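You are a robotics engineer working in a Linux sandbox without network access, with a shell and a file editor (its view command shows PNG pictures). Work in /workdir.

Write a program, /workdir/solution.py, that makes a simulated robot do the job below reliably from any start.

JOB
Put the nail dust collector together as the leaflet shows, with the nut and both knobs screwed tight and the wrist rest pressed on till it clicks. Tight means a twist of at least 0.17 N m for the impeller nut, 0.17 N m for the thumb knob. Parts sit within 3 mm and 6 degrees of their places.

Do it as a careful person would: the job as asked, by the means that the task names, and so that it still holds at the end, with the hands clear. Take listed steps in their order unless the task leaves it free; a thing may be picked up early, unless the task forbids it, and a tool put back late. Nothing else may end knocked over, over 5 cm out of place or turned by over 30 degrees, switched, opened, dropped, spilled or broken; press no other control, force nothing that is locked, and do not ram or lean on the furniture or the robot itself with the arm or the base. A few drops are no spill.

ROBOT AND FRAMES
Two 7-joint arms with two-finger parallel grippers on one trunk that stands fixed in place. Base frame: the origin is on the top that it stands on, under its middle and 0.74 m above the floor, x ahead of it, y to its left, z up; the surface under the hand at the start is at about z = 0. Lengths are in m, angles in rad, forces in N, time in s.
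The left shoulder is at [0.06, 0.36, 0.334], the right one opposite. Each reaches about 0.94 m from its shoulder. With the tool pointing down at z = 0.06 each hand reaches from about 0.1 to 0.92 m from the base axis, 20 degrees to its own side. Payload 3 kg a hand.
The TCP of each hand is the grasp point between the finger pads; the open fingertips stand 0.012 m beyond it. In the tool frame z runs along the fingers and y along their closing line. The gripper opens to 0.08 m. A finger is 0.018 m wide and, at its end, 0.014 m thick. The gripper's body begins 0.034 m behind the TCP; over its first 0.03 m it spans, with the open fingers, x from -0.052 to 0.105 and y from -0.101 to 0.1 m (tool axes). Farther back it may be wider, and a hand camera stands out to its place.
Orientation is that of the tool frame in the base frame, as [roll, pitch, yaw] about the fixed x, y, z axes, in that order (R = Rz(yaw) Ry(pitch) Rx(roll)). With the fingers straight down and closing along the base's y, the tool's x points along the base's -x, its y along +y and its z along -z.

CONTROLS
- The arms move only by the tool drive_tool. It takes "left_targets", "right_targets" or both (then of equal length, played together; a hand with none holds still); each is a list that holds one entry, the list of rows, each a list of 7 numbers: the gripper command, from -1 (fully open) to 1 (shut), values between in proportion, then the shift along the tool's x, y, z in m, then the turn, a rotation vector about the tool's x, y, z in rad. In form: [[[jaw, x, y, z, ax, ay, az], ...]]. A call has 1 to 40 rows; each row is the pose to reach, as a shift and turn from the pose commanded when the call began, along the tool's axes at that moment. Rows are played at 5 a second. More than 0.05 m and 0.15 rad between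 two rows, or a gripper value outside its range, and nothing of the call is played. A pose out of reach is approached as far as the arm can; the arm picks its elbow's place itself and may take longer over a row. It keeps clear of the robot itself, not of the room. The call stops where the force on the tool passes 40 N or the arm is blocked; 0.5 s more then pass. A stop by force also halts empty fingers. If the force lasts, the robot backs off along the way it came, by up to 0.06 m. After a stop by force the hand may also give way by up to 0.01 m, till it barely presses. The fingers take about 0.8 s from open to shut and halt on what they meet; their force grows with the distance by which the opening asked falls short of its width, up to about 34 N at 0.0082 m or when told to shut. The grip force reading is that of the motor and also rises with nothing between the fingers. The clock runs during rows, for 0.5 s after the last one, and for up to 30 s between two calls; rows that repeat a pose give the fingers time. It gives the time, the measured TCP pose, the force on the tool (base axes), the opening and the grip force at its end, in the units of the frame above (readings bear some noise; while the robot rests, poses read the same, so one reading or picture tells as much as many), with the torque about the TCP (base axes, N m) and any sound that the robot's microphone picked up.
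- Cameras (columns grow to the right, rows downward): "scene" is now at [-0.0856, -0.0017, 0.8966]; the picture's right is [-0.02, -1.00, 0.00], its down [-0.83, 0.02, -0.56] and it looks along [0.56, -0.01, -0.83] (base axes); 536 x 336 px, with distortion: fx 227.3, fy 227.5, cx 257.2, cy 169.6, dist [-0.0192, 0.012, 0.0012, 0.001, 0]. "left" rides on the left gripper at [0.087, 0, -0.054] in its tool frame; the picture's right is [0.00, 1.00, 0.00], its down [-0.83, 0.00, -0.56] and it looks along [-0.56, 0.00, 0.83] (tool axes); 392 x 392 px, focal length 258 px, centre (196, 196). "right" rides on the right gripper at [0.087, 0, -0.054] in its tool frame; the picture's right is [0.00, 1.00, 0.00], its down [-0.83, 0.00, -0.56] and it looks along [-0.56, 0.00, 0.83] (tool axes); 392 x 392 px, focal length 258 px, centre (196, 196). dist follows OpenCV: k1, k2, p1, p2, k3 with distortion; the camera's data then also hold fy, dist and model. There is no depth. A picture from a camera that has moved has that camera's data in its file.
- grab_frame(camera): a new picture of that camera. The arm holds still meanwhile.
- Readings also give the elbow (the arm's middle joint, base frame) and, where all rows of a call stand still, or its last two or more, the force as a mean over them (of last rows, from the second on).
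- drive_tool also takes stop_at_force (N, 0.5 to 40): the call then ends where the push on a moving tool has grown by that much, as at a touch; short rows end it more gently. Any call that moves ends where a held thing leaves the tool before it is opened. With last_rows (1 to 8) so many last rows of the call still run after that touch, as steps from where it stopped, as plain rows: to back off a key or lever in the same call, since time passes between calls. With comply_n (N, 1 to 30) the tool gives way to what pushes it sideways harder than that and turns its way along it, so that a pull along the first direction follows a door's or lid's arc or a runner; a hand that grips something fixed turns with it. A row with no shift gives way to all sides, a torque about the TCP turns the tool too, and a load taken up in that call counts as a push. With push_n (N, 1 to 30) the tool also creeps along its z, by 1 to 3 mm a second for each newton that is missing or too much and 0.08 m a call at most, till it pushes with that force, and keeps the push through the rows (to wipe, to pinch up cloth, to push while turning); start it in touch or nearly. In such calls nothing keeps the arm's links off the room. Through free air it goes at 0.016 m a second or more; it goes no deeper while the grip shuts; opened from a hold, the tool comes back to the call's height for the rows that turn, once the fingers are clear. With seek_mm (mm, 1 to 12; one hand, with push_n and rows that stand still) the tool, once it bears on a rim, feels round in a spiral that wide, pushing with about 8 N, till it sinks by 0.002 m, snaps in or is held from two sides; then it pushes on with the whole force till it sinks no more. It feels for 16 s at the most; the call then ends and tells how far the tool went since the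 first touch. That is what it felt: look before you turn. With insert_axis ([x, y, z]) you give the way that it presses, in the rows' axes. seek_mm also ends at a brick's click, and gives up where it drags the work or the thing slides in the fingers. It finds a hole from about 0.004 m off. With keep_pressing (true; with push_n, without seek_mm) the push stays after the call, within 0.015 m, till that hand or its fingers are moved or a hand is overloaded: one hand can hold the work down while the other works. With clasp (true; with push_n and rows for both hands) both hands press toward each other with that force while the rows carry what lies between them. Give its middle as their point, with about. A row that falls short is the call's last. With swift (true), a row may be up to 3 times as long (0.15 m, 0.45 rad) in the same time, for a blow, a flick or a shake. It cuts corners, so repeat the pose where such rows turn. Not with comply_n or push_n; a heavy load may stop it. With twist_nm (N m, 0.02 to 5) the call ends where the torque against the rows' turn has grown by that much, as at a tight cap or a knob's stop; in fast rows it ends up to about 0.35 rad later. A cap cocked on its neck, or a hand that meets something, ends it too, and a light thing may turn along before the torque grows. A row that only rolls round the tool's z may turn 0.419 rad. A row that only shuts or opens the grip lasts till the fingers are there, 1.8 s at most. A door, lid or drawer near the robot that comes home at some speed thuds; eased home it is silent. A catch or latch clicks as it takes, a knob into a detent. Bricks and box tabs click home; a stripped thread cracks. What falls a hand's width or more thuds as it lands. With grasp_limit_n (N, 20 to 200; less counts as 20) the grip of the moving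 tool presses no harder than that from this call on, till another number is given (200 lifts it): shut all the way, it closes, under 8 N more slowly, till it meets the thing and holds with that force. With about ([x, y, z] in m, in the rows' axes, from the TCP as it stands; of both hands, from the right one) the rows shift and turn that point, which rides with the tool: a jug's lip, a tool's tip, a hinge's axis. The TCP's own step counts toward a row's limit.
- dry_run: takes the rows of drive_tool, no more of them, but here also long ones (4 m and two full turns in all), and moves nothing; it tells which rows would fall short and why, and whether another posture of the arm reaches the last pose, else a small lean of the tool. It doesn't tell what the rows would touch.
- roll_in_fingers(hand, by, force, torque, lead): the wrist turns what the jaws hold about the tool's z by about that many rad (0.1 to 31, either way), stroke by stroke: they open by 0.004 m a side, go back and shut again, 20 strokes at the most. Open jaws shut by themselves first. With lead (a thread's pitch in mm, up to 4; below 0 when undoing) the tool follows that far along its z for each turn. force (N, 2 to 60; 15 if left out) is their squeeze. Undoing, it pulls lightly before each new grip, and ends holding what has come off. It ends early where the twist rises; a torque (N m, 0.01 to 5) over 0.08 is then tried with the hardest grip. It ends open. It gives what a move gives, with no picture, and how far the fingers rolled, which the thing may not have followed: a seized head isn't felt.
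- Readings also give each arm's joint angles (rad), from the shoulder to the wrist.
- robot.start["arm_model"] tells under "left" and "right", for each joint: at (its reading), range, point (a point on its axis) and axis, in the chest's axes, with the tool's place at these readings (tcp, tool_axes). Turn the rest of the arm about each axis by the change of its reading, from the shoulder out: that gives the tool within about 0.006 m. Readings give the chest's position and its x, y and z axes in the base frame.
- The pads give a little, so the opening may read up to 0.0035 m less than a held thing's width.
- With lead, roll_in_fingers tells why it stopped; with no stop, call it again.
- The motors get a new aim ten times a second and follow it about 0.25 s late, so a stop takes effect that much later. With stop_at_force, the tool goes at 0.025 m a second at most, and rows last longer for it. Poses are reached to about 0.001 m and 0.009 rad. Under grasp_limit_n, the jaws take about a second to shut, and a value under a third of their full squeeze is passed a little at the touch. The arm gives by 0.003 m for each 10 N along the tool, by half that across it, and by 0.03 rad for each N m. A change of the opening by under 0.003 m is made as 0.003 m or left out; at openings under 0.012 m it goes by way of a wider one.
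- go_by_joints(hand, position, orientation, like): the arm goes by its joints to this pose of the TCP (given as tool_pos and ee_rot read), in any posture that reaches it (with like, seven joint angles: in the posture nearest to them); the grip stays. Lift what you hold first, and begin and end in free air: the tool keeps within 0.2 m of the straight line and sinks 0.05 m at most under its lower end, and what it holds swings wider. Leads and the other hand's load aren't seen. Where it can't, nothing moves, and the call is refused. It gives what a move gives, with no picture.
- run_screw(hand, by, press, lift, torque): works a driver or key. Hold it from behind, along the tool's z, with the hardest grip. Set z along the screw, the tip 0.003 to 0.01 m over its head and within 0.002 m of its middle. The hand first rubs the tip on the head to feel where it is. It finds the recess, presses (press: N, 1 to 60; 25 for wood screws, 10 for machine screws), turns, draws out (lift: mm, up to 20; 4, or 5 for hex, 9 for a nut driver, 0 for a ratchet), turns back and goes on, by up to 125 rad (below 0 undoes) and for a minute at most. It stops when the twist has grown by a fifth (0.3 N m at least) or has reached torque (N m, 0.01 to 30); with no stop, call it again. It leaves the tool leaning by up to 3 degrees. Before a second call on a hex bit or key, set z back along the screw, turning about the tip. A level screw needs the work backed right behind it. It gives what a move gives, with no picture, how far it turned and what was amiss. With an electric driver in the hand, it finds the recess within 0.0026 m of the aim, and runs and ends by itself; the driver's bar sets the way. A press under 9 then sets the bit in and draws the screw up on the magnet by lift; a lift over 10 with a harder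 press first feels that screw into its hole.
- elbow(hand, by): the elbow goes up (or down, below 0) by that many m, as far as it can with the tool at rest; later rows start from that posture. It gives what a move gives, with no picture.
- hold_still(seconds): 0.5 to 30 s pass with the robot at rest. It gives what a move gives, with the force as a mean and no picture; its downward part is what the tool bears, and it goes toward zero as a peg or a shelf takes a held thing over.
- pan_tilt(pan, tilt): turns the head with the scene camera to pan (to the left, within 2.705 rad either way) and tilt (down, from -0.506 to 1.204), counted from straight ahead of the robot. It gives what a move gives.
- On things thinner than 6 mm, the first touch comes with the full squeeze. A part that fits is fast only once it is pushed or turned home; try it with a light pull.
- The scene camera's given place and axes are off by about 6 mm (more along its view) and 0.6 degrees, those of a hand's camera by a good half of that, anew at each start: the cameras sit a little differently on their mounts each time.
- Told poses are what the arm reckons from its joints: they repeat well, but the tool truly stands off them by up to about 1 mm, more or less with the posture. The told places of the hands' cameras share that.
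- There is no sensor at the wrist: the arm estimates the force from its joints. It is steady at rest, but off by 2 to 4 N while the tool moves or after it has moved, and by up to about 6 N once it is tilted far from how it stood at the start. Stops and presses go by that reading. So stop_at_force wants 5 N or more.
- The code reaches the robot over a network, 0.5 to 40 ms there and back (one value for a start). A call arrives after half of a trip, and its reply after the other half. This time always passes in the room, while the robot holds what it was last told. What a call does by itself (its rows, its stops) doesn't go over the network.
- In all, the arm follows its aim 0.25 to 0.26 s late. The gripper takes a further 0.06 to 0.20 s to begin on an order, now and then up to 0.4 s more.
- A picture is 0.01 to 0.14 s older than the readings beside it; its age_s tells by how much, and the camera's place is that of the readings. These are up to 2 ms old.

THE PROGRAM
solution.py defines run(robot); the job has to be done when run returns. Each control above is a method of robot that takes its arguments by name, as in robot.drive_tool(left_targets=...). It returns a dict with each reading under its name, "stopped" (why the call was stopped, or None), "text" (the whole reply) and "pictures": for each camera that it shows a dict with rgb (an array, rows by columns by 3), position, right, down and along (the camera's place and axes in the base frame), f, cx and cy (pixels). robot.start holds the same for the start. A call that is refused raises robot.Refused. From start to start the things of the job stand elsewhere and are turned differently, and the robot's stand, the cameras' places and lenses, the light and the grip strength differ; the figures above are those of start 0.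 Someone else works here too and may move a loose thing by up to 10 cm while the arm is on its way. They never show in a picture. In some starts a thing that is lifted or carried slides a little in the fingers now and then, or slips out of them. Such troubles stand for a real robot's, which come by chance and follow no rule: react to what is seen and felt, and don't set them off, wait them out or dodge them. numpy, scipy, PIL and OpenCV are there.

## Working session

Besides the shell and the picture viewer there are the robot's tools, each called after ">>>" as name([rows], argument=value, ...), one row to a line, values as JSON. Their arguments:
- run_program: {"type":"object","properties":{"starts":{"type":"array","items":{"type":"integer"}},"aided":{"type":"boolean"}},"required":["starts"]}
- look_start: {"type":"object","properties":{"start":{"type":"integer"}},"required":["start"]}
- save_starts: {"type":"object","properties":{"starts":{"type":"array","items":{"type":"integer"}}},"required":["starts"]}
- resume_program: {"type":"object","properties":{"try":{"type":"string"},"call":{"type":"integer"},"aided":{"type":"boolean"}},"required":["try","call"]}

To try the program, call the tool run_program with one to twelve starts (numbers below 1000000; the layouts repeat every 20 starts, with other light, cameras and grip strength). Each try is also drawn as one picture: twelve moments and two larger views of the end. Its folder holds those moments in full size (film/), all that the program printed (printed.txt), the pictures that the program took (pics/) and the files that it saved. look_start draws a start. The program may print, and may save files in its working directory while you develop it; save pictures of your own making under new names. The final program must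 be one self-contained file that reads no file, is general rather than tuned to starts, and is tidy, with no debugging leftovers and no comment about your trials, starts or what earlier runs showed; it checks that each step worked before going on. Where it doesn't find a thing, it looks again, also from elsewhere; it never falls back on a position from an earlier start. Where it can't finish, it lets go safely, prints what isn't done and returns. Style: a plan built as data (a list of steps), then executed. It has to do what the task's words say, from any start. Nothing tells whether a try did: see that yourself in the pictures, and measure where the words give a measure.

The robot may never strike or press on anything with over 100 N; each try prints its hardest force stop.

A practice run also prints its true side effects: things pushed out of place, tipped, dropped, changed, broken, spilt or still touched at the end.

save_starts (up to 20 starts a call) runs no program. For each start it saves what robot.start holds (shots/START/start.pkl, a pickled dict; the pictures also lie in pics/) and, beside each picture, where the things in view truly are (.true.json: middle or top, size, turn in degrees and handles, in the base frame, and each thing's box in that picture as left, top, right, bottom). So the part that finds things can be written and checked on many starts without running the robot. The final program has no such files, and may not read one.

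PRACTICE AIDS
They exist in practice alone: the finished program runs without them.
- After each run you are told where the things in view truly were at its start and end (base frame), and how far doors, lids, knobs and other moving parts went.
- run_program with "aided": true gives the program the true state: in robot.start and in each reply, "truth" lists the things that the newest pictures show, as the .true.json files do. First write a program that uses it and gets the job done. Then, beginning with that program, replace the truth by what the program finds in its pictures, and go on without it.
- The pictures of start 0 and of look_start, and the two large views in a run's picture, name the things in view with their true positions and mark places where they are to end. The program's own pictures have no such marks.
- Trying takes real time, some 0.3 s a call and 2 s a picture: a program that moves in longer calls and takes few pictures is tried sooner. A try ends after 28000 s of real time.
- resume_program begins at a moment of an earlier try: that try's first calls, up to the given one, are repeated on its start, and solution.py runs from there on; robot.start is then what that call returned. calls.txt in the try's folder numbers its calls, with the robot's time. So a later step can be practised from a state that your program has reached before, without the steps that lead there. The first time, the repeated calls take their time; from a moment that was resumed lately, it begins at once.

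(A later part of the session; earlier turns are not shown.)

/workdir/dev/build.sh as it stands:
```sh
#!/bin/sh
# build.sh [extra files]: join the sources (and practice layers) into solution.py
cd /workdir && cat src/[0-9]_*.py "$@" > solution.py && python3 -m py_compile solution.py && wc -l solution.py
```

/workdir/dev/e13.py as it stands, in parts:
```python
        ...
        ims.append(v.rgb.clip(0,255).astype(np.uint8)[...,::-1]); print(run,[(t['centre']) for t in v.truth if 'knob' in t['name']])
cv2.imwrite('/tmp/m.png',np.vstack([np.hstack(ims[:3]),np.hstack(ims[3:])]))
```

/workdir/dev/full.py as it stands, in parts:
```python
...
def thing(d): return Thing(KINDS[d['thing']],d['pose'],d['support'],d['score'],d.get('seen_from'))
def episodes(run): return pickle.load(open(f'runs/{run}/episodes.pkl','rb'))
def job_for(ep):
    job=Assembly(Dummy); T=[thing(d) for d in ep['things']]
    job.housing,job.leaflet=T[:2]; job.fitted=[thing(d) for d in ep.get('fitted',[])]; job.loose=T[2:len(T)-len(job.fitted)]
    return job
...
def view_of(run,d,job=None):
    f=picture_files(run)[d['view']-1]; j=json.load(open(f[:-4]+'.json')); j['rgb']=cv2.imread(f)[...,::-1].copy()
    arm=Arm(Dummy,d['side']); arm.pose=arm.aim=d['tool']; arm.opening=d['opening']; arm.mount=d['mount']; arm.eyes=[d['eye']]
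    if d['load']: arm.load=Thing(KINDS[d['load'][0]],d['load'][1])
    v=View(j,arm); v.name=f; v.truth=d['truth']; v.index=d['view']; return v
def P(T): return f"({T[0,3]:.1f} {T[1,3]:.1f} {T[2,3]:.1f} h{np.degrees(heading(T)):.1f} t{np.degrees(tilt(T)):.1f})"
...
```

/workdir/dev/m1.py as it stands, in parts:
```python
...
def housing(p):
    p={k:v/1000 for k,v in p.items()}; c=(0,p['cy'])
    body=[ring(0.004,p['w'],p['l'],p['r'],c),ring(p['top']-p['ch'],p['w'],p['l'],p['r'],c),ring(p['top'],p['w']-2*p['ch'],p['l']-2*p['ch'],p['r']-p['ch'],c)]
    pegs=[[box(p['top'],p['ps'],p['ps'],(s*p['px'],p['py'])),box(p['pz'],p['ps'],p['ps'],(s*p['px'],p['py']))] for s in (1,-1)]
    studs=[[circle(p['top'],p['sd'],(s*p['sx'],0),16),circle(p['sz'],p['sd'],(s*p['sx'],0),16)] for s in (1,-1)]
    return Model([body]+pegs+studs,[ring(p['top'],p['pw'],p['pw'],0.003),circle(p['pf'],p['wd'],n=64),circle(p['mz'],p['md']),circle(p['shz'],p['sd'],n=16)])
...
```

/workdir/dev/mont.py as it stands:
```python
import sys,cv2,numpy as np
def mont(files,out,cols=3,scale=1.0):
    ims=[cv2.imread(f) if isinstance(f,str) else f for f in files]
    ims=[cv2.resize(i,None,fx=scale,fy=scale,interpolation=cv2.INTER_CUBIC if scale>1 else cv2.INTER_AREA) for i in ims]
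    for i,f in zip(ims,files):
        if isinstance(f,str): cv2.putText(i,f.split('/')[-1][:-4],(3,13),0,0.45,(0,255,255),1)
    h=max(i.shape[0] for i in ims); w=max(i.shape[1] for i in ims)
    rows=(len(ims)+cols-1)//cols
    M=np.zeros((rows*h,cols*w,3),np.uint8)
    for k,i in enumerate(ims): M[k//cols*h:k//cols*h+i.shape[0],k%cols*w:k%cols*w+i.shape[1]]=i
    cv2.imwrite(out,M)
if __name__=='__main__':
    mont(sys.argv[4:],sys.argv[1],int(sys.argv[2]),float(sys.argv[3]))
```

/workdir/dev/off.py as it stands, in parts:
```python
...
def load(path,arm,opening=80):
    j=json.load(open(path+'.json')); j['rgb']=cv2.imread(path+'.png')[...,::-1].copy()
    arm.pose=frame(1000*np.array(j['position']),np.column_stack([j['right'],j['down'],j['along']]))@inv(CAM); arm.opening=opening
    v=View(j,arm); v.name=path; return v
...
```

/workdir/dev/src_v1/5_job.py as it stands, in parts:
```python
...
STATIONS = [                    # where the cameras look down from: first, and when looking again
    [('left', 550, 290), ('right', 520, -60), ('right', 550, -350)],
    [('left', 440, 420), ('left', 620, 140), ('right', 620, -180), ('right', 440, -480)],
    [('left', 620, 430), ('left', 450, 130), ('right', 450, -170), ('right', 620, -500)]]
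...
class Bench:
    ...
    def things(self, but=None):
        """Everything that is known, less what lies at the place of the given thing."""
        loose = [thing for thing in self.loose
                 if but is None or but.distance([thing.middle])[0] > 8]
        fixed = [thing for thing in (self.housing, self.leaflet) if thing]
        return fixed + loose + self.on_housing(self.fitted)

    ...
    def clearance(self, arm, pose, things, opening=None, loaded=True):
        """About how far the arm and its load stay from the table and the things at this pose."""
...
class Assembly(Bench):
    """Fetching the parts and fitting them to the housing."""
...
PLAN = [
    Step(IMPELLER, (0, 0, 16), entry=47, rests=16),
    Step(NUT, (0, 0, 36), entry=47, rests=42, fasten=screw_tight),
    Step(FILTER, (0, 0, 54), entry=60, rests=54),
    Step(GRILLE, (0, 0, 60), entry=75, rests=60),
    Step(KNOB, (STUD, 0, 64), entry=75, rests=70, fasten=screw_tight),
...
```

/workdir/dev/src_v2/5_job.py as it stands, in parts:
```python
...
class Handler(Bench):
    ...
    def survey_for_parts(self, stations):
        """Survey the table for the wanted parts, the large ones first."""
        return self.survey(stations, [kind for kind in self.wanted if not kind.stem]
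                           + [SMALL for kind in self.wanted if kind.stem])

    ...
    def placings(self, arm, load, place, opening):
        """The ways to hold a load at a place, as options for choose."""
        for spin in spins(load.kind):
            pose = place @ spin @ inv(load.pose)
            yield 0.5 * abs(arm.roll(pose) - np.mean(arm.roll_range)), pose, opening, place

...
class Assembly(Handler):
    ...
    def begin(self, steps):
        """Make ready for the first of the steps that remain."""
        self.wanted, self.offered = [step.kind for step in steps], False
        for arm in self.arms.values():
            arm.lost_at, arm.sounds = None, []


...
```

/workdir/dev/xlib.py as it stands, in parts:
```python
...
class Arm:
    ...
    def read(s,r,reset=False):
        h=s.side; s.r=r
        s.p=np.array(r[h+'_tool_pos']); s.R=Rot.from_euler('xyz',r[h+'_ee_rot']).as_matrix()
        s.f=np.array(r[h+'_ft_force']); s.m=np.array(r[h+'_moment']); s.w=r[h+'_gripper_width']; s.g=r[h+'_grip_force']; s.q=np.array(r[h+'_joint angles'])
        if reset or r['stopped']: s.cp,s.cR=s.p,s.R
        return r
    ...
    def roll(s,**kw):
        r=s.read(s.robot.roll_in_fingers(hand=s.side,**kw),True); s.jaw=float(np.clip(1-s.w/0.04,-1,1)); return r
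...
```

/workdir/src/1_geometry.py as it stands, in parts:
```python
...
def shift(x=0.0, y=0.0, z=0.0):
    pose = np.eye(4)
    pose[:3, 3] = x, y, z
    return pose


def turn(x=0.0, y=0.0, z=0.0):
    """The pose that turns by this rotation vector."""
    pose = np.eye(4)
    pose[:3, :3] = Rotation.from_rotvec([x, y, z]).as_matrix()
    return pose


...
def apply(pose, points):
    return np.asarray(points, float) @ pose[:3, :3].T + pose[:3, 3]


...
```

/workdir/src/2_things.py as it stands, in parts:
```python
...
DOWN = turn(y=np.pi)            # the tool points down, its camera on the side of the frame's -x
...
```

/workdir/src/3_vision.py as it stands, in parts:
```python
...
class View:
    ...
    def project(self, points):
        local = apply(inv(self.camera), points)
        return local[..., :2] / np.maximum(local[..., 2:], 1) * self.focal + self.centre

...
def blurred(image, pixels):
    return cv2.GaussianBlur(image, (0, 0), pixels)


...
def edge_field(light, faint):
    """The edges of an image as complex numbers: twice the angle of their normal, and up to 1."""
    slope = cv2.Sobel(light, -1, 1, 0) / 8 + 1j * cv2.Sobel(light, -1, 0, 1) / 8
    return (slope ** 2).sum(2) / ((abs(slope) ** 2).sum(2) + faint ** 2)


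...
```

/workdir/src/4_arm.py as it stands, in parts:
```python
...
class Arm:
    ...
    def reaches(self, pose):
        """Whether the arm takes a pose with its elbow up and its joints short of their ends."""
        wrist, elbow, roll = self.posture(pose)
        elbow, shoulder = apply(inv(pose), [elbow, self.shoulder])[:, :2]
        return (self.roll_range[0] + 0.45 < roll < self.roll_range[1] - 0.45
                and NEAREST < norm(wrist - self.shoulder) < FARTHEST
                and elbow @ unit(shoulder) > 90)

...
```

```bash
cd /workdir && python3 dev/lg.py 033_start103 755 768 full | cut -c1-250; echo; python3 dev/lg.py 033_start105 762 782 full | cut -c1-230; echo; python3 dev/lg.py 033_start113 358 378 full | cut -c1-230
```

```text
756 1227 l n4  (522.2 19.8 112.0 h-167.2 t0.2) f[-1.4 0.6 1.5] m[-0.21 -0.07 0.07] w79.8 q1 0.38 e32
759 1230 l n13  (522.3 19.3 111.5 h-77.3 t0.2) f[-0.8 0.8 -0.7] m[0.07 -0.02 0.03] w79.8 q1 0.668 e4
762 1233 l n13  (521.9 19.3 111.6 h12.7 t0.1) f[0.6 -1.0 -1.1] m[-0.09 -0.08 0.14] w79.8 q1 0.956 e41
763 1233 identify nut or knob(521.0 19.0 30.0 h0.0 t0.0) sup0.00 sc0.71
763 1233 shade nut [517.  -9.   4.] 0.23
763 1233 identify took 9.8s [136, 137, 138] truth [([0.49, -0.156, 0.038], 85.0, 0), ([0.469, -0.154, 0.026], -147.0, 0), ([0.468, -0.154, 0.069], -95.0, 0), ([0.468, -0.154, 0.075], 85.0, 0), ([0.468, -0.154, 0.043], -157.0, 0), ([0.643, -0.538, 0.0
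763 1233 -> identify knob(516.4 -5.4 25.1 h-0.7 t171.8) sup0.57 sc36.66
763 1233 pick left knob(516.4 -5.4 25.1 h-0.7 t171.8) sup0.57 sc36.66
764 1244 l n2  (522.0 19.4 111.7 h12.6 t0.1) f[0.6 -0.9 -1.3] m[-0.1 -0.07 0.15] w54.8 q1 0.956 e40
766 1248 l n15  (517.1 0.4 63.9 h-90.7 t7.9) f[-2.1 -1.4 0.5] m[0.1 -0.32 -0.1] w54.8 q1 0.494 e22
767 1248 fit [136, 137, 138, 139] knob(516.6 -4.4 25.4 h-1.2 t169.6) sup0.33 sc-8.71 truth [([0.643, -0.538, 0.014], -11.0, 0), ([0.517, -0.012, 0.014], 108.0, 180)]
767 1248 fit [139] knob(516.6 -4.4 25.4 h-1.2 t169.6) sup0.28 sc-10.85 truth [([0.643, -0.538, 0.014], -11.0, 0), ([0.517, -0.012, 0.014], 108.0, 180)]
767 1248 SETBACK the knob is not where it was
767 1248 let_go
768 1249 l n3  (517.0 0.6 104.4 h-90.7 t7.9) f[-2.7 1.1 -0.5] m[-0.05 -0.46 0.09] w54.8 q1 0.483 e19

764 1496 r n13  (570.3 -424.6 96.2 h34.3 t0.2) f[-2.3 -2.1 0.3] m[0.33 -0.51 -0.05] w79.8 q1 -0.051 e7
767 1499 r n13  (570.5 -424.7 96.0 h-55.8 t0.2) f[-2.4 -0.7 0.6] m[0.0 -0.4 -0.04] w79.8 q1 0.26 e41
768 1499 identify wrist rest(571.2 -424.8 3.0 h110.0 t0.0) sup0.00 sc0.93
768 1499 identify took 5.0s [122, 123, 124] truth [([0.571, -0.424, 0.017], 109.0, 0)]
768 1499 -> identify wrist rest(571.3 -424.5 5.7 h-70.8 t0.0) sup0.88 sc329.55
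768 1499 pick right wrist rest(571.3 -424.5 5.7 h-70.8 t0.0) sup0.88 sc329.55
769 1505 r n2  (570.5 -424.7 96.0 h-55.6 t0.2) f[-2.7 -0.8 0.6] m[0.02 -0.43 -0.02] w76.0 q1 0.258 e41
771 1506 r n3  (570.2 -424.4 69.3 h-70.8 t0.4) f[-2.3 -0.3 -0.2] m[0.12 -0.43 0.02] w76.0 q1 0.278 e52
772 1506 fit [122, 123, 124, 125] wrist rest(571.2 -424.4 5.8 h-70.7 t0.0) sup0.88 sc439.27 truth [([0.571, -0.424, 0.017], 109.0, 0)]
772 1506 fit [125] wrist rest(571.2 -424.4 5.8 h-70.7 t0.0) sup0.86 sc110.45 truth [([0.571, -0.424, 0.017], 109.0, 0)]
773 1508 r n2  (570.6 -423.3 69.3 h-70.8 t0.4) f[-2.5 -1.8 1.0] m[0.25 -0.48 0.0] w46.0 q1 0.279 e52
774 1509 r n5 F (570.6 -423.3 49.2 h-70.8 t0.4) f[-2.9 -1.6 -0.7] m[0.22 -0.46 -0.1] w46.0 q1 0.253 e54
775 1510 r n3 F (570.8 -424.3 37.9 h-70.8 t0.4) f[-1.0 -0.3 1.5] m[0.11 -0.31 0.01] w46.0 q1 0.236 e55
776 1511 r n2 F (571.0 -424.3 33.0 h-70.8 t0.3) f[-1.5 0.4 0.2] m[-0.01 -0.39 -0.05] w46.0 q1 0.229 e55
777 1512 r n2 F (570.6 -424.6 28.9 h-70.8 t0.4) f[-1.4 -0.3 -0.4] m[0.1 -0.43 0.02] w46.0 q1 0.23 e56
778 1514 r n2  (570.7 -424.7 28.9 h-70.8 t0.4) f[-2.8 -0.9 2.3] m[0.25 -0.36 0.08] w33.1 q1 0.23 e56
779 1515 r n2  (570.5 -424.3 59.5 h-70.8 t0.4) f[-1.7 -1.2 0.0] m[0.23 -0.23 -0.07] w33.1 q1 0.274 e54
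779 1515 -> pick load (0.3 0.0 23.1 h0.0 t0.4) pinch 0 lean 0 bank 0 along 0.0
779 1515 insert right wrist rest clicked on
779 1515 SETBACK there is no room to set the wrist rest on its seat
779 1515 let_go
781 1516 r n3  (571.3 -424.7 98.8 h-70.8 t0.4) f[-2.3 -1.6 0.8] m[0.2 -0.48 -0.02] w33.1 q1 0.321 e48
781 1516 put_down right

358 641 l n2  (604.0 153.8 74.8 h-97.5 t0.2) f[2.1 2.2 -0.1] m[-0.28 0.14 0.27] w31.6 q1 0.426 e10
359 642 l n5 F (604.0 153.7 54.1 h-97.5 t0.2) f[2.2 2.4 -1.8] m[-0.28 0.25 0.38] w31.6 q1 0.421 e10
360 643 l n3 F (603.7 153.5 43.3 h-97.5 t0.2) f[2.6 2.5 0.3] m[-0.34 0.19 0.38] w31.6 q1 0.419 e9
361 644 l n2 F (603.8 153.4 38.5 h-97.6 t0.3) f[0.8 2.3 0.6] m[-0.37 0.09 0.33] w31.6 q1 0.407 e8
362 645 l n2 F (603.8 153.3 34.6 h-97.5 t0.3) f[0.9 1.3 1.0] m[-0.26 0.07 0.45] w31.6 q1 0.407 e8
363 646 l n2  (604.0 153.6 34.6 h-97.4 t0.3) f[2.6 0.7 -0.1] m[-0.31 0.23 0.31] w18.6 q1 0.415 e9
364 647 l n2  (603.7 153.8 64.1 h-97.5 t0.2) f[0.5 1.8 -1.1] m[-0.28 -0.15 0.05] w18.6 q1 0.414 e7
364 647 -> pick load (-0.3 0.0 29.2 h0.0 t0.1) pinch 0 lean 0 bank 0 along 0.0
364 647 insert left grille over the studs
366 649 l n3  (604.4 153.5 124.9 h-97.5 t0.2) f[1.4 2.8 0.4] m[-0.29 -0.08 0.04] w18.6 q1 0.412 e6
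367 651 l n10  (471.2 -158.7 125.4 h-82.3 t0.2) f[3.7 3.2 -0.4] m[-0.28 0.33 0.11] w18.6 q1 0.922 e3
368 652 l n2  (471.4 -158.3 123.8 h-82.3 t0.2) f[2.6 2.1 -0.5] m[-0.32 0.17 0.23] w18.6 q1 0.922 e3
369 652 -> check_load 68 +3.5 (-0.3 0.0 32.7 h0.0 t0.1) sup0.57 trueoff [ 1.6 -0.3 -3.9]
369 652 fit [68] housing(472.2 -158.5 0.0 h97.7 t0.0) sup0.74 sc31.15 truth [([0.494, -0.155, 0.038], 98.0, 0)]
370 653 l n2 F (471.7 -158.3 119.8 h-82.3 t0.2) f[0.0 1.2 0.2] m[-0.25 -0.2 0.23] w18.6 q1 0.922 e3
371 654 l n2 F (472.1 -158.5 115.6 h-82.3 t0.2) f[1.1 2.8 -0.6] m[-0.42 -0.1 0.35] w18.6 q1 0.92 e4
372 655 l n1 F (472.2 -158.1 112.0 h-82.3 t0.4) f[1.3 2.8 -1.0] m[-0.33 0.14 0.16] w18.6 q1 0.915 e2
373 655 l n1 F (472.1 -158.1 109.8 h-82.3 t0.4) f[1.5 2.4 -0.5] m[-0.27 0.1 0.25] w18.6 q1 0.915 e3
374 656 l n1 F (472.0 -158.2 109.8 h-82.3 t0.2) f[1.4 0.9 -0.1] m[-0.12 0.14 0.21] w18.6 q1 0.92 e3
375 660 l n18 F (472.8 -158.7 88.6 h-82.3 t0.3) f[1.4 1.3 0.8] m[-0.24 -0.09 0.1] w18.6 q1 0.915 e2 stopped in row 18 (left): TOUCH
375 660 SETBACK the grille missed its seat
375 660 let_go
377 661 l n3  (473.1 -157.8 128.4 h-82.3 t0.2) f[4.0 0.7 -0.3] m[-0.23 0.07 -0.2] w18.6 q1 0.911 e2
377 661 put_down left
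```

```bash
cd /workdir && python3 - <<'EOF'
import json,glob
for s in range(20):
    seen={}
    for f in glob.glob(f'shots/{s}/pics/*.true.json')+glob.glob(f'shots/{s}/*.true.json'):
        d=json.load(open(f)); d=d if isinstance(d,list) else d.get('things',d)
        for t in d:
            if 'board' in t['name']: seen[t['name']]=t.get('size')
    print(s,seen)
EOF
ls shots/0 shots/0/pics; du -sh runs; ls runs/*/pics 2>/dev/null | grep -c png
```

```text
0 {'impeller board': [0.2, 0.22, 0.006], 'filter board': [0.2, 0.29, 0.006]}
1 {'filter board': [0.2, 0.29, 0.006], 'impeller board': [0.2, 0.22, 0.006]}
2 {'impeller board': [0.2, 0.22, 0.006], 'filter board': [0.2, 0.29, 0.006]}
3 {'filter board': [0.2, 0.29, 0.006], 'impeller board': [0.2, 0.22, 0.006]}
4 {'impeller board': [0.2, 0.22, 0.006], 'filter board': [0.2, 0.29, 0.006]}
5 {'filter board': [0.2, 0.29, 0.006], 'impeller board': [0.2, 0.22, 0.006]}
6 {'filter board': [0.2, 0.29, 0.006], 'impeller board': [0.2, 0.22, 0.006]}
7 {'filter board': [0.2, 0.29, 0.006], 'impeller board': [0.2, 0.22, 0.006]}
8 {'filter board': [0.2, 0.29, 0.006], 'impeller board': [0.2, 0.22, 0.006]}
9 {'impeller board': [0.2, 0.22, 0.006], 'filter board': [0.2, 0.29, 0.006]}
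10 {'filter board': [0.2, 0.29, 0.006], 'impeller board': [0.2, 0.22, 0.006]}
11 {'impeller board': [0.2, 0.22, 0.006], 'filter board': [0.2, 0.29, 0.006]}
12 {'filter board': [0.2, 0.29, 0.006], 'impeller board': [0.2, 0.22, 0.006]}
13 {'impeller board': [0.2, 0.22, 0.006], 'filter board': [0.2, 0.29, 0.006]}
14 {'impeller board': [0.2, 0.22, 0.006], 'filter board': [0.2, 0.29, 0.006]}
15 {'filter board': [0.2, 0.29, 0.006], 'impeller board': [0.2, 0.22, 0.006]}
16 {'impeller board': [0.2, 0.22, 0.006], 'filter board': [0.2, 0.29, 0.006]}
17 {'impeller board': [0.2, 0.22, 0.006], 'filter board': [0.2, 0.29, 0.006]}
18 {'impeller board': [0.2, 0.22, 0.006], 'filter board': [0.2, 0.29, 0.006]}
19 {'impeller board': [0.2, 0.22, 0.006], 'filter board': [0.2, 0.29, 0.006]}
shots/0:
pics
start.pkl

shots/0/pics:
000_left.json
000_left.png
000_left.true.json
000_right.json
000_right.png
000_right.true.json
000_scene.json
000_scene.png
000_scene.true.json
239M	runs
1
```

```bash
cd /workdir && export OMP_NUM_THREADS=1 && cat > dev/e14.py <<'EOF'
exec(open('dev/full.py').read())
run='033_start105'
for e in episodes(run):
    if e['name']=='insert' and e['call']>=779:
        job=job_for(e); a=e['args'][0]; arm=job.arms[a['arm']]; arm.load=thing(a['load']); step=PLAN[e['args'][1]['step']]
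        print(e['call'],[(t.kind.name,P(t.pose)) for t in job.things()])
        place = job.housing.pose @ shift(*step.seat[:2], step.rests + 2)
        for c,pose,op,_ in job.placings(arm,arm.load,place,41,step.kind.spins):
            print(P(pose@DOWN),arm.reaches(pose),arm.roll(pose),arm.roll_range,[(t.kind.name,round(job.clearance(arm,pose,[t],op),1)) for t in job.things()])
EOF
python3 dev/e14.py
cat > dev/surv.py <<'EOF'


def _survey_only(robot):
    job = Assembly(robot); job.begin(PLAN); job.survey_for_parts(STATIONS[0])
_run = _survey_only
EOF
dev/build.sh dev/layer.py dev/surv.py
```

```text
779 [('housing', '(456.0 -77.1 0.0 h86.9 t0.0)'), ('leaflet', '(342.8 -5.1 0.0 h90.0 t0.0)'), ('impeller', '(456.0 -77.1 16.0 h86.9 t0.0)'), ('nut', '(456.0 -77.1 36.0 h86.9 t0.0)'), ('filter', '(456.0 -77.1 54.0 h86.9 t0.0)'), ('grille', '(456.0 -77.1 60.0 h86.9 t0.0)'), ('knob', '(460.2 0.3 64.0 h86.9 t0.0)'), ('knob', '(451.8 -154.5 64.0 h86.9 t0.0)')]
(549.9 -82.1 87.6 h86.9 t0.4) True -1.0076838095791882 [-3.64774, 2.07694] [('housing', np.float64(15.4)), ('leaflet', 25), ('impeller', 25), ('nut', 25), ('filter', np.float64(6.0)), ('grille', np.float64(1.5)), ('knob', 25), ('knob', 25)]
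(549.8 -82.3 87.6 h-93.1 t0.4) False 2.148558686871662 [-3.64774, 2.07694] [('housing', np.float64(15.4)), ('leaflet', 25), ('impeller', 25), ('nut', 25), ('filter', np.float64(6.0)), ('grille', np.float64(1.5)), ('knob', 25), ('knob', 25)]
870 [('housing', '(456.1 -77.0 0.0 h86.9 t0.0)'), ('leaflet', '(342.7 -4.9 -0.0 h90.0 t0.0)'), ('impeller', '(456.1 -77.0 16.0 h86.9 t0.0)'), ('nut', '(456.1 -77.0 36.0 h86.9 t0.0)'), ('filter', '(456.1 -77.0 54.0 h86.9 t0.0)'), ('grille', '(456.1 -77.0 60.0 h86.9 t0.0)'), ('knob', '(460.3 0.4 64.0 h86.9 t0.0)'), ('knob', '(451.9 -154.4 64.0 h86.9 t0.0)')]
(550.0 -82.0 88.8 h86.9 t0.1) True -1.0023532574786715 [-3.64774, 2.07694] [('housing', np.float64(16.7)), ('leaflet', 25), ('impeller', 25), ('nut', 25), ('filter', np.float64(7.2)), ('grille', np.float64(2.8)), ('knob', 25), ('knob', 25)]
(550.0 -82.2 88.8 h-93.1 t0.1) False 2.143183575479557 [-3.64774, 2.07694] [('housing', np.float64(16.7)), ('leaflet', 25), ('impeller', 25), ('nut', 25), ('filter', np.float64(7.2)), ('grille', np.float64(2.8)), ('knob', 25), ('knob', 25)]
1754 solution.py
```

>>> run_program(starts=[100,103,104,108,110,111,112,114,115,116,117,118], aided=true)

```text
start 100: the program ran to its end; ended at 12 s after 15 calls; force stops 0; side effects: none; picture: runs/034_start100/film.png
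truly, at the start (base frame, m): collector housing middle [0.535, -0.077, 0.038], turned 86.0 degrees; fan impeller middle [0.518, -0.349, 0.016], turned -97.0 degrees; pleated filter middle [0.454, 0.323, 0.021], turned -50.0 degrees; top grille middle [0.637, 0.274, 0.021], turned 89.0 degrees; impeller nut middle [0.62, -0.211, 0.008], turned -149.0 degrees; thumb knob middle [0.401, -0.216, 0.014], turned -3.0 degrees; thumb knob middle [0.427, -0.367, 0.02], turned -9.0 degrees; wrist rest middle [0.621, -0.418, 0.017], turned -73.0 degrees; filter board middle [0.564, 0.275, 0.003], turned 89.0 degrees; impeller board middle [0.541, -0.337, 0.003], turned 78.0 degrees; dust collector leaflet middle [0.238, -0.096, 0.133], turned 86.0 degrees
truly, at the end (base frame, m): collector housing middle [0.535, -0.077, 0.038], turned 86.0 degrees; fan impeller middle [0.518, -0.349, 0.016], turned -97.0 degrees; pleated filter middle [0.454, 0.323, 0.021], turned -50.0 degrees; top grille middle [0.637, 0.274, 0.021], turned 89.0 degrees; impeller nut middle [0.62, -0.211, 0.008], turned -149.0 degrees; thumb knob middle [0.401, -0.216, 0.014], turned -3.0 degrees; thumb knob middle [0.427, -0.367, 0.02], turned -9.0 degrees; wrist rest middle [0.621, -0.418, 0.017], turned -73.0 degrees; impeller board middle [0.541, -0.337, 0.003], turned 78.0 degrees; filter board middle [0.564, 0.275, 0.003], turned 89.0 degrees

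start 103: the program ran to its end; ended at 13 s after 15 calls; force stops 0; side effects: none; picture: runs/034_start103/film.png
truly, at the start (base frame, m): collector housing middle [0.49, -0.156, 0.038], turned 85.0 degrees; fan impeller middle [0.513, -0.399, 0.016], turned 102.0 degrees; pleated filter middle [0.465, 0.22, 0.021], turned 10.0 degrees; top grille middle [0.616, 0.143, 0.021], turned 88.0 degrees; impeller nut middle [0.446, -0.301, 0.011], turned 74.0 degrees; thumb knob middle [0.643, -0.538, 0.014], turned -11.0 degrees; thumb knob middle [0.559, -0.269, 0.014], turned 130.0 degrees; wrist rest middle [0.63, -0.418, 0.017], turned -107.0 degrees; filter board middle [0.543, 0.146, 0.003], turned 88.0 degrees; impeller board middle [0.529, -0.411, 0.003], turned 86.0 degrees; dust collector leaflet middle [0.247, -0.147, 0.133], turned 91.0 degrees
truly, at the end (base frame, m): collector housing middle [0.49, -0.156, 0.038], turned 85.0 degrees; fan impeller middle [0.513, -0.399, 0.016], turned 102.0 degrees; pleated filter middle [0.465, 0.22, 0.021], turned 10.0 degrees; top grille middle [0.616, 0.143, 0.021], turned 88.0 degrees; impeller nut middle [0.446, -0.301, 0.011], turned 74.0 degrees; thumb knob middle [0.643, -0.538, 0.014], turned -11.0 degrees; thumb knob middle [0.559, -0.269, 0.014], turned 130.0 degrees; wrist rest middle [0.63, -0.418, 0.017], turned -107.0 degrees; impeller board middle [0.529, -0.411, 0.003], turned 86.0 degrees

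start 104: the program ran to its end; ended at 13 s after 15 calls; force stops 0; side effects: none; picture: runs/034_start104/film.png
truly, at the start (base frame, m): collector housing middle [0.509, -0.025, 0.038], turned 87.0 degrees; fan impeller middle [0.384, -0.314, 0.016], turned 118.0 degrees; pleated filter middle [0.395, 0.378, 0.021], turned -107.0 degrees; top grille middle [0.577, 0.345, 0.021], turned 94.0 degrees; impeller nut middle [0.535, -0.363, 0.014], turned 61.0 degrees; thumb knob middle [0.485, -0.386, 0.014], turned 17.0 degrees; thumb knob middle [0.532, -0.186, 0.02], turned 144.0 degrees; wrist rest middle [0.597, -0.257, 0.017], turned -109.0 degrees; impeller board middle [0.496, -0.268, 0.003], turned 79.0 degrees; filter board middle [0.504, 0.339, 0.003], turned 94.0 degrees
truly, at the end (base frame, m): collector housing middle [0.509, -0.025, 0.038], turned 87.0 degrees; fan impeller middle [0.384, -0.314, 0.016], turned 118.0 degrees; pleated filter middle [0.395, 0.378, 0.021], turned -107.0 degrees; top grille middle [0.577, 0.345, 0.021], turned 94.0 degrees; impeller nut middle [0.535, -0.363, 0.014], turned 61.0 degrees; thumb knob middle [0.485, -0.386, 0.014], turned 17.0 degrees; thumb knob middle [0.532, -0.186, 0.02], turned 144.0 degrees; wrist rest middle [0.597, -0.257, 0.017], turned -109.0 degrees; filter board middle [0.504, 0.339, 0.003], turned 94.0 degrees; impeller board middle [0.496, -0.268, 0.003], turned 79.0 degrees

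start 108: the program ran to its end; ended at 12 s after 15 calls; force stops 0; side effects: none; picture: runs/034_start108/film.png
truly, at the start (base frame, m): collector housing middle [0.428, -0.071, 0.038], turned 102.0 degrees; fan impeller middle [0.346, -0.369, 0.016], turned 6.0 degrees; pleated filter middle [0.372, 0.356, 0.021], turned -56.0 degrees; top grille middle [0.521, 0.246, 0.021], turned 85.0 degrees; impeller nut middle [0.39, -0.223, 0.014], turned 166.0 degrees; thumb knob middle [0.535, -0.18, 0.014], turned -137.0 degrees; thumb knob middle [0.456, -0.341, 0.02], turned 111.0 degrees; wrist rest middle [0.502, -0.35, 0.017], turned 82.0 degrees; impeller board middle [0.418, -0.323, 0.003], turned 82.0 degrees; filter board middle [0.448, 0.252, 0.003], turned 85.0 degrees
truly, at the end (base frame, m): collector housing middle [0.428, -0.071, 0.038], turned 102.0 degrees; fan impeller middle [0.346, -0.369, 0.016], turned 6.0 degrees; pleated filter middle [0.372, 0.356, 0.021], turned -56.0 degrees; top grille middle [0.521, 0.246, 0.021], turned 85.0 degrees; impeller nut middle [0.39, -0.223, 0.014], turned 166.0 degrees; thumb knob middle [0.535, -0.18, 0.014], turned -137.0 degrees; thumb knob middle [0.456, -0.341, 0.02], turned 111.0 degrees; wrist rest middle [0.502, -0.35, 0.017], turned 82.0 degrees; impeller board middle [0.418, -0.323, 0.003], turned 82.0 degrees; filter board middle [0.448, 0.252, 0.003], turned 85.0 degrees

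start 110: the program ran to its end; ended at 12 s after 15 calls; force stops 0; side effects: none; picture: runs/034_start110/film.png
truly, at the start (base frame, m): collector housing middle [0.453, 0.034, 0.038], turned 78.0 degrees; pleated filter middle [0.356, 0.405, 0.021], turned -81.0 degrees; top grille middle [0.521, 0.43, 0.021], turned -91.0 degrees; impeller nut middle [0.529, -0.179, 0.014], turned 171.0 degrees; thumb knob middle [0.33, -0.134, 0.014], turned -122.0 degrees; wrist rest middle [0.501, -0.333, 0.017], turned 113.0 degrees; impeller board middle [0.442, -0.238, 0.003], turned 82.0 degrees; filter board middle [0.451, 0.355, 0.003], turned 91.0 degrees
truly, at the end (base frame, m): collector housing middle [0.453, 0.034, 0.038], turned 78.0 degrees; fan impeller middle [0.321, -0.321, 0.016], turned -60.0 degrees; pleated filter middle [0.356, 0.405, 0.021], turned -81.0 degrees; top grille middle [0.521, 0.43, 0.021], turned -91.0 degrees; impeller nut middle [0.529, -0.179, 0.014], turned 171.0 degrees; thumb knob middle [0.33, -0.134, 0.014], turned -122.0 degrees; wrist rest middle [0.501, -0.333, 0.017], turned 113.0 degrees; filter board middle [0.451, 0.355, 0.003], turned 91.0 degrees; impeller board middle [0.442, -0.238, 0.003], turned 82.0 degrees

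start 111: the program ran to its end; ended at 13 s after 15 calls; force stops 0; side effects: none; picture: runs/034_start111/film.png
truly, at the start (base frame, m): collector housing middle [0.46, 0.01, 0.038], turned 90.0 degrees; fan impeller middle [0.459, -0.387, 0.016], turned 125.0 degrees; pleated filter middle [0.416, 0.301, 0.021], turned 95.0 degrees; top grille middle [0.581, 0.378, 0.02], turned 9.0 degrees; impeller nut middle [0.508, -0.262, 0.014], turned -57.0 degrees; thumb knob middle [0.498, -0.208, 0.02], turned -31.0 degrees; thumb knob middle [0.589, -0.242, 0.02], turned 119.0 degrees; wrist rest middle [0.398, -0.215, 0.016], turned 119.0 degrees; filter board middle [0.494, 0.308, 0.003], turned 95.0 degrees; impeller board middle [0.533, -0.289, 0.003], turned 101.0 degrees
truly, at the end (base frame, m): collector housing middle [0.46, 0.01, 0.038], turned 90.0 degrees; fan impeller middle [0.459, -0.387, 0.016], turned 125.0 degrees; pleated filter middle [0.416, 0.301, 0.021], turned 95.0 degrees; top grille middle [0.581, 0.378, 0.02], turned 9.0 degrees; impeller nut middle [0.508, -0.262, 0.014], turned -57.0 degrees; thumb knob middle [0.498, -0.208, 0.02], turned -31.0 degrees; thumb knob middle [0.589, -0.242, 0.02], turned 119.0 degrees; wrist rest middle [0.398, -0.215, 0.016], turned 119.0 degrees; filter board middle [0.494, 0.308, 0.003], turned 95.0 degrees; impeller board middle [0.533, -0.289, 0.003], turned 101.0 degrees

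start 112: the program ran to its end; ended at 12 s after 15 calls; force stops 0; side effects: none; picture: runs/034_start112/film.png
truly, at the start (base frame, m): collector housing middle [0.455, 0.004, 0.038], turned 88.0 degrees; fan impeller middle [0.378, -0.171, 0.016], turned 77.0 degrees; pleated filter middle [0.425, 0.307, 0.021], turned 92.0 degrees; top grille middle [0.576, 0.312, 0.021], turned 92.0 degrees; impeller nut middle [0.458, -0.175, 0.014], turned -36.0 degrees; thumb knob middle [0.495, -0.229, 0.02], turned -97.0 degrees; thumb knob middle [0.567, -0.102, 0.012], turned -43.0 degrees; wrist rest middle [0.556, -0.298, 0.017], turned -77.0 degrees; filter board middle [0.503, 0.31, 0.003], turned 92.0 degrees; impeller board middle [0.467, -0.24, 0.003], turned 78.0 degrees
truly, at the end (base frame, m): collector housing middle [0.455, 0.004, 0.038], turned 88.0 degrees; fan impeller middle [0.378, -0.171, 0.016], turned 77.0 degrees; pleated filter middle [0.425, 0.307, 0.021], turned 92.0 degrees; top grille middle [0.576, 0.312, 0.021], turned 92.0 degrees; impeller nut middle [0.458, -0.175, 0.014], turned -36.0 degrees; thumb knob middle [0.495, -0.229, 0.02], turned -97.0 degrees; thumb knob middle [0.567, -0.102, 0.012], turned -43.0 degrees; wrist rest middle [0.556, -0.298, 0.017], turned -77.0 degrees; filter board middle [0.503, 0.31, 0.003], turned 92.0 degrees; impeller board middle [0.467, -0.24, 0.003], turned 78.0 degrees

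start 114: the program ran to its end; ended at 12 s after 15 calls; force stops 0; side effects: none; picture: runs/034_start114/film.png
truly, at the start (base frame, m): collector housing middle [0.538, -0.067, 0.038], turned 84.0 degrees; fan impeller middle [0.526, -0.439, 0.016], turned -152.0 degrees; pleated filter middle [0.462, 0.287, 0.021], turned 85.0 degrees; top grille middle [0.612, 0.273, 0.021], turned 85.0 degrees; impeller nut middle [0.476, -0.283, 0.014], turned -134.0 degrees; thumb knob middle [0.567, -0.202, 0.014], turned 161.0 degrees; thumb knob middle [0.471, -0.211, 0.014], turned 169.0 degrees; wrist rest middle [0.617, -0.349, 0.017], turned 92.0 degrees; impeller board middle [0.529, -0.337, 0.003], turned 92.0 degrees; filter board middle [0.539, 0.28, 0.003], turned 85.0 degrees; dust collector leaflet middle [0.242, 0.051, 0.133], turned 99.0 degrees
truly, at the end (base frame, m): collector housing middle [0.538, -0.067, 0.038], turned 84.0 degrees; fan impeller middle [0.526, -0.439, 0.016], turned -152.0 degrees; pleated filter middle [0.462, 0.287, 0.021], turned 85.0 degrees; top grille middle [0.612, 0.273, 0.021], turned 85.0 degrees; impeller nut middle [0.476, -0.283, 0.014], turned -134.0 degrees; thumb knob middle [0.567, -0.202, 0.014], turned 161.0 degrees; thumb knob middle [0.471, -0.211, 0.014], turned 169.0 degrees; wrist rest middle [0.617, -0.349, 0.017], turned 92.0 degrees; impeller board middle [0.529, -0.337, 0.003], turned 92.0 degrees; filter board middle [0.539, 0.28, 0.003], turned 85.0 degrees

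start 115: the program ran to its end; ended at 14 s after 15 calls; force stops 0; side effects: none; picture: runs/034_start115/film.png
truly, at the start (base frame, m): collector housing middle [0.528, -0.164, 0.038], turned 82.0 degrees; fan impeller middle [0.431, -0.494, 0.016], turned 11.0 degrees; pleated filter middle [0.494, 0.169, 0.021], turned 92.0 degrees; top grille middle [0.645, 0.173, 0.021], turned 92.0 degrees; impeller nut middle [0.647, -0.511, 0.008], turned -177.0 degrees; thumb knob middle [0.538, -0.412, 0.02], turned -110.0 degrees; thumb knob middle [0.599, -0.524, 0.02], turned 2.0 degrees; wrist rest middle [0.615, -0.374, 0.016], turned 112.0 degrees; dust collector leaflet middle [0.263, -0.102, 0.133], turned 92.0 degrees; impeller board middle [0.504, -0.434, 0.003], turned 95.0 degrees; filter board middle [0.572, 0.171, 0.003], turned 92.0 degrees
truly, at the end (base frame, m): collector housing middle [0.528, -0.164, 0.038], turned 82.0 degrees; fan impeller middle [0.431, -0.494, 0.016], turned 11.0 degrees; pleated filter middle [0.494, 0.169, 0.021], turned 92.0 degrees; top grille middle [0.645, 0.173, 0.021], turned 92.0 degrees; impeller nut middle [0.647, -0.511, 0.008], turned -177.0 degrees; thumb knob middle [0.538, -0.412, 0.02], turned -110.0 degrees; thumb knob middle [0.599, -0.524, 0.02], turned 2.0 degrees; wrist rest middle [0.615, -0.374, 0.016], turned 112.0 degrees; impeller board middle [0.504, -0.434, 0.003], turned 95.0 degrees

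start 116: the program ran to its end; ended at 11 s after 15 calls; force stops 0; side effects: none; picture: runs/034_start116/film.png
truly, at the start (base frame, m): collector housing middle [0.549, 0.041, 0.038], turned 97.0 degrees; fan impeller middle [0.498, -0.338, 0.015], turned -108.0 degrees; pleated filter middle [0.463, 0.346, 0.021], turned 90.0 degrees; top grille middle [0.658, 0.423, 0.02], turned 27.0 degrees; impeller nut middle [0.472, -0.142, 0.014], turned -170.0 degrees; thumb knob middle [0.643, -0.102, 0.014], turned 168.0 degrees; thumb knob middle [0.585, -0.298, 0.02], turned -158.0 degrees; wrist rest middle [0.61, -0.224, 0.017], turned -8.0 degrees; filter board middle [0.541, 0.346, 0.003], turned 90.0 degrees; impeller board middle [0.548, -0.228, 0.003], turned 89.0 degrees; dust collector leaflet middle [0.233, -0.005, 0.133], turned 79.0 degrees
truly, at the end (base frame, m): collector housing middle [0.549, 0.041, 0.038], turned 97.0 degrees; fan impeller middle [0.498, -0.338, 0.015], turned -108.0 degrees; pleated filter middle [0.463, 0.346, 0.021], turned 90.0 degrees; top grille middle [0.658, 0.423, 0.02], turned 27.0 degrees; thumb knob middle [0.643, -0.102, 0.014], turned 168.0 degrees; thumb knob middle [0.585, -0.298, 0.02], turned -158.0 degrees; wrist rest middle [0.61, -0.224, 0.017], turned -8.0 degrees; filter board middle [0.541, 0.346, 0.003], turned 90.0 degrees; impeller board middle [0.548, -0.228, 0.003], turned 89.0 degrees

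start 117: the program ran to its end; ended at 13 s after 15 calls; force stops 0; side effects: none; picture: runs/034_start117/film.png
truly, at the start (base frame, m): collector housing middle [0.46, 0.01, 0.038], turned 90.0 degrees; fan impeller middle [0.496, -0.383, 0.016], turned -94.0 degrees; pleated filter middle [0.434, 0.306, 0.021], turned 100.0 degrees; top grille middle [0.583, 0.332, 0.021], turned 100.0 degrees; impeller nut middle [0.597, -0.341, 0.012], turned 136.0 degrees; thumb knob middle [0.448, -0.139, 0.014], turned -164.0 degrees; thumb knob middle [0.514, -0.277, 0.02], turned 91.0 degrees; wrist rest middle [0.58, -0.16, 0.011], turned -36.0 degrees; impeller board middle [0.481, -0.295, 0.003], turned 91.0 degrees; filter board middle [0.511, 0.32, 0.003], turned 100.0 degrees
truly, at the end (base frame, m): collector housing middle [0.46, 0.01, 0.038], turned 90.0 degrees; fan impeller middle [0.496, -0.383, 0.016], turned -94.0 degrees; pleated filter middle [0.434, 0.306, 0.021], turned 100.0 degrees; top grille middle [0.583, 0.332, 0.021], turned 100.0 degrees; impeller nut middle [0.597, -0.341, 0.012], turned 136.0 degrees; thumb knob middle [0.448, -0.139, 0.014], turned -164.0 degrees; thumb knob middle [0.514, -0.277, 0.02], turned 91.0 degrees; wrist rest middle [0.58, -0.16, 0.011], turned -36.0 degrees; filter board middle [0.511, 0.32, 0.003], turned 100.0 degrees; impeller board middle [0.481, -0.295, 0.003], turned 91.0 degrees

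start 118: the program ran to its end; ended at 12 s after 15 calls; force stops 0; side effects: none; picture: runs/034_start118/film.png
truly, at the start (base frame, m): collector housing middle [0.48, -0.109, 0.038], turned 85.0 degrees; fan impeller middle [0.474, -0.472, 0.016], turned 61.0 degrees; pleated filter middle [0.458, 0.295, 0.021], turned -163.0 degrees; top grille middle [0.638, 0.221, 0.021], turned 87.0 degrees; impeller nut middle [0.572, -0.362, 0.014], turned -157.0 degrees; thumb knob middle [0.605, -0.285, 0.02], turned -159.0 degrees; thumb knob middle [0.525, -0.251, 0.014], turned -122.0 degrees; wrist rest middle [0.627, -0.485, 0.016], turned 52.0 degrees; impeller board middle [0.548, -0.387, 0.003], turned 98.0 degrees; filter board middle [0.565, 0.225, 0.003], turned 87.0 degrees; dust collector leaflet middle [0.239, -0.072, 0.133], turned 85.0 degrees
truly, at the end (base frame, m): collector housing middle [0.48, -0.109, 0.038], turned 85.0 degrees; fan impeller middle [0.474, -0.472, 0.016], turned 61.0 degrees; pleated filter middle [0.458, 0.295, 0.021], turned -163.0 degrees; top grille middle [0.638, 0.221, 0.021], turned 87.0 degrees; impeller nut middle [0.572, -0.362, 0.014], turned -157.0 degrees; thumb knob middle [0.605, -0.285, 0.02], turned -159.0 degrees; thumb knob middle [0.525, -0.251, 0.014], turned -122.0 degrees; wrist rest middle [0.627, -0.485, 0.016], turned 52.0 degrees; impeller board middle [0.548, -0.387, 0.003], turned 98.0 degrees; filter board middle [0.565, 0.225, 0.003], turned 87.0 degrees
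```

```bash
cd /workdir && export OMP_NUM_THREADS=1 && cp -r src dev/src_v5 && cat > dev/e15.py <<'EOF'
exec(open('dev/full.py').read())
import os
def roughness(places, radius, views):
    """How strong the edges are that the table shows round each place, in its best picture."""
    patch = np.mgrid[-1:1.01:0.1, -1:1.01:0.1, :1].reshape(3, -1).T
    points = places[:, None] + radius * patch[norm(patch, axis=1) <= 1]
    result = np.ones(len(places))
    for view in views:
        edges = np.float32(abs(edge_field(blurred(np.log(view.rgb + 30), 1), 0.03)))
        result = np.minimum(result, view.read(view.project(points), 1 - view.free * (1 - edges) - 1).max(1) + 1)
    return result
ims=[]; stats=[]
for run in sorted(r for r in os.listdir('runs') if r.startswith('034')):
    e=[e for e in episodes(run) if e['name']=='survey'][0]
    V=[view_of(run,d) for d in e['views']]
    boards={t['name']:t for v in V for t in v.truth if 'board' in t['name']}
    xs,ys=np.arange(700,299,-5),np.arange(500,-561,-5)
    places=np.array([[x,y,3] for x in xs for y in ys],float)
    r=np.concatenate([roughness(places[i:i+8000],16,V) for i in range(0,len(places),8000)])
    d=np.full(len(places),999.)
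    for b in boards.values():
        q=abs(apply(inv(shift(*1000*np.array(b['centre']))@turn(z=np.radians(b['yaw']))),places)[:,:2])-500*np.array(b['size'][:2])
        d=np.minimum(d,abs(q.max(1)))
    on=r[d<8]; print(run,len(boards),'on edge pct',np.percentile(on,[0,1,5,50]),' away share<0.05,0.1,0.2',[(r[d>25]<t).mean().round(2) for t in (.05,.1,.2)])
    im=cv2.applyColorMap(np.uint8(255*np.sqrt(r.clip(0,1)).reshape(len(xs),-1)),cv2.COLORMAP_JET)
    ims.append(cv2.resize(im,None,fx=2,fy=2))
cv2.imwrite('/tmp/m.png',np.vstack([np.hstack(ims[i:i+3]) for i in range(0,12,3)]))
EOF
python3 dev/e15.py
```

```text
034_start100 2 on edge pct [0.78 0.87 0.89 0.95]  away share<0.05,0.1,0.2 [np.float64(0.0), np.float64(0.01), np.float64(0.02)]
034_start103 2 on edge pct [0.79 0.81 0.88 0.94]  away share<0.05,0.1,0.2 [np.float64(0.01), np.float64(0.03), np.float64(0.04)]
034_start104 2 on edge pct [0.74 0.79 0.87 0.95]  away share<0.05,0.1,0.2 [np.float64(0.03), np.float64(0.05), np.float64(0.06)]
034_start108 2 on edge pct [0.5  0.73 0.82 0.95]  away share<0.05,0.1,0.2 [np.float64(0.03), np.float64(0.04), np.float64(0.05)]
034_start110 2 on edge pct [0.78 0.83 0.86 0.94]  away share<0.05,0.1,0.2 [np.float64(0.0), np.float64(0.03), np.float64(0.08)]
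034_start111 2 on edge pct [0.7  0.83 0.86 0.96]  away share<0.05,0.1,0.2 [np.float64(0.03), np.float64(0.04), np.float64(0.05)]
034_start112 2 on edge pct [0.43 0.85 0.9  0.96]  away share<0.05,0.1,0.2 [np.float64(0.02), np.float64(0.03), np.float64(0.03)]
034_start114 2 on edge pct [0.86 0.86 0.89 0.95]  away share<0.05,0.1,0.2 [np.float64(0.02), np.float64(0.03), np.float64(0.03)]
034_start115 2 on edge pct [0.84 0.88 0.89 0.97]  away share<0.05,0.1,0.2 [np.float64(0.03), np.float64(0.04), np.float64(0.05)]
034_start116 2 on edge pct [0.74 0.89 0.91 0.95]  away share<0.05,0.1,0.2 [np.float64(0.01), np.float64(0.02), np.float64(0.04)]
034_start117 2 on edge pct [0.74 0.83 0.91 0.96]  away share<0.05,0.1,0.2 [np.float64(0.04), np.float64(0.05), np.float64(0.05)]
034_start118 2 on edge pct [0.79 0.86 0.88 0.94]  away share<0.05,0.1,0.2 [np.float64(0.01), np.float64(0.03), np.float64(0.05)]
```

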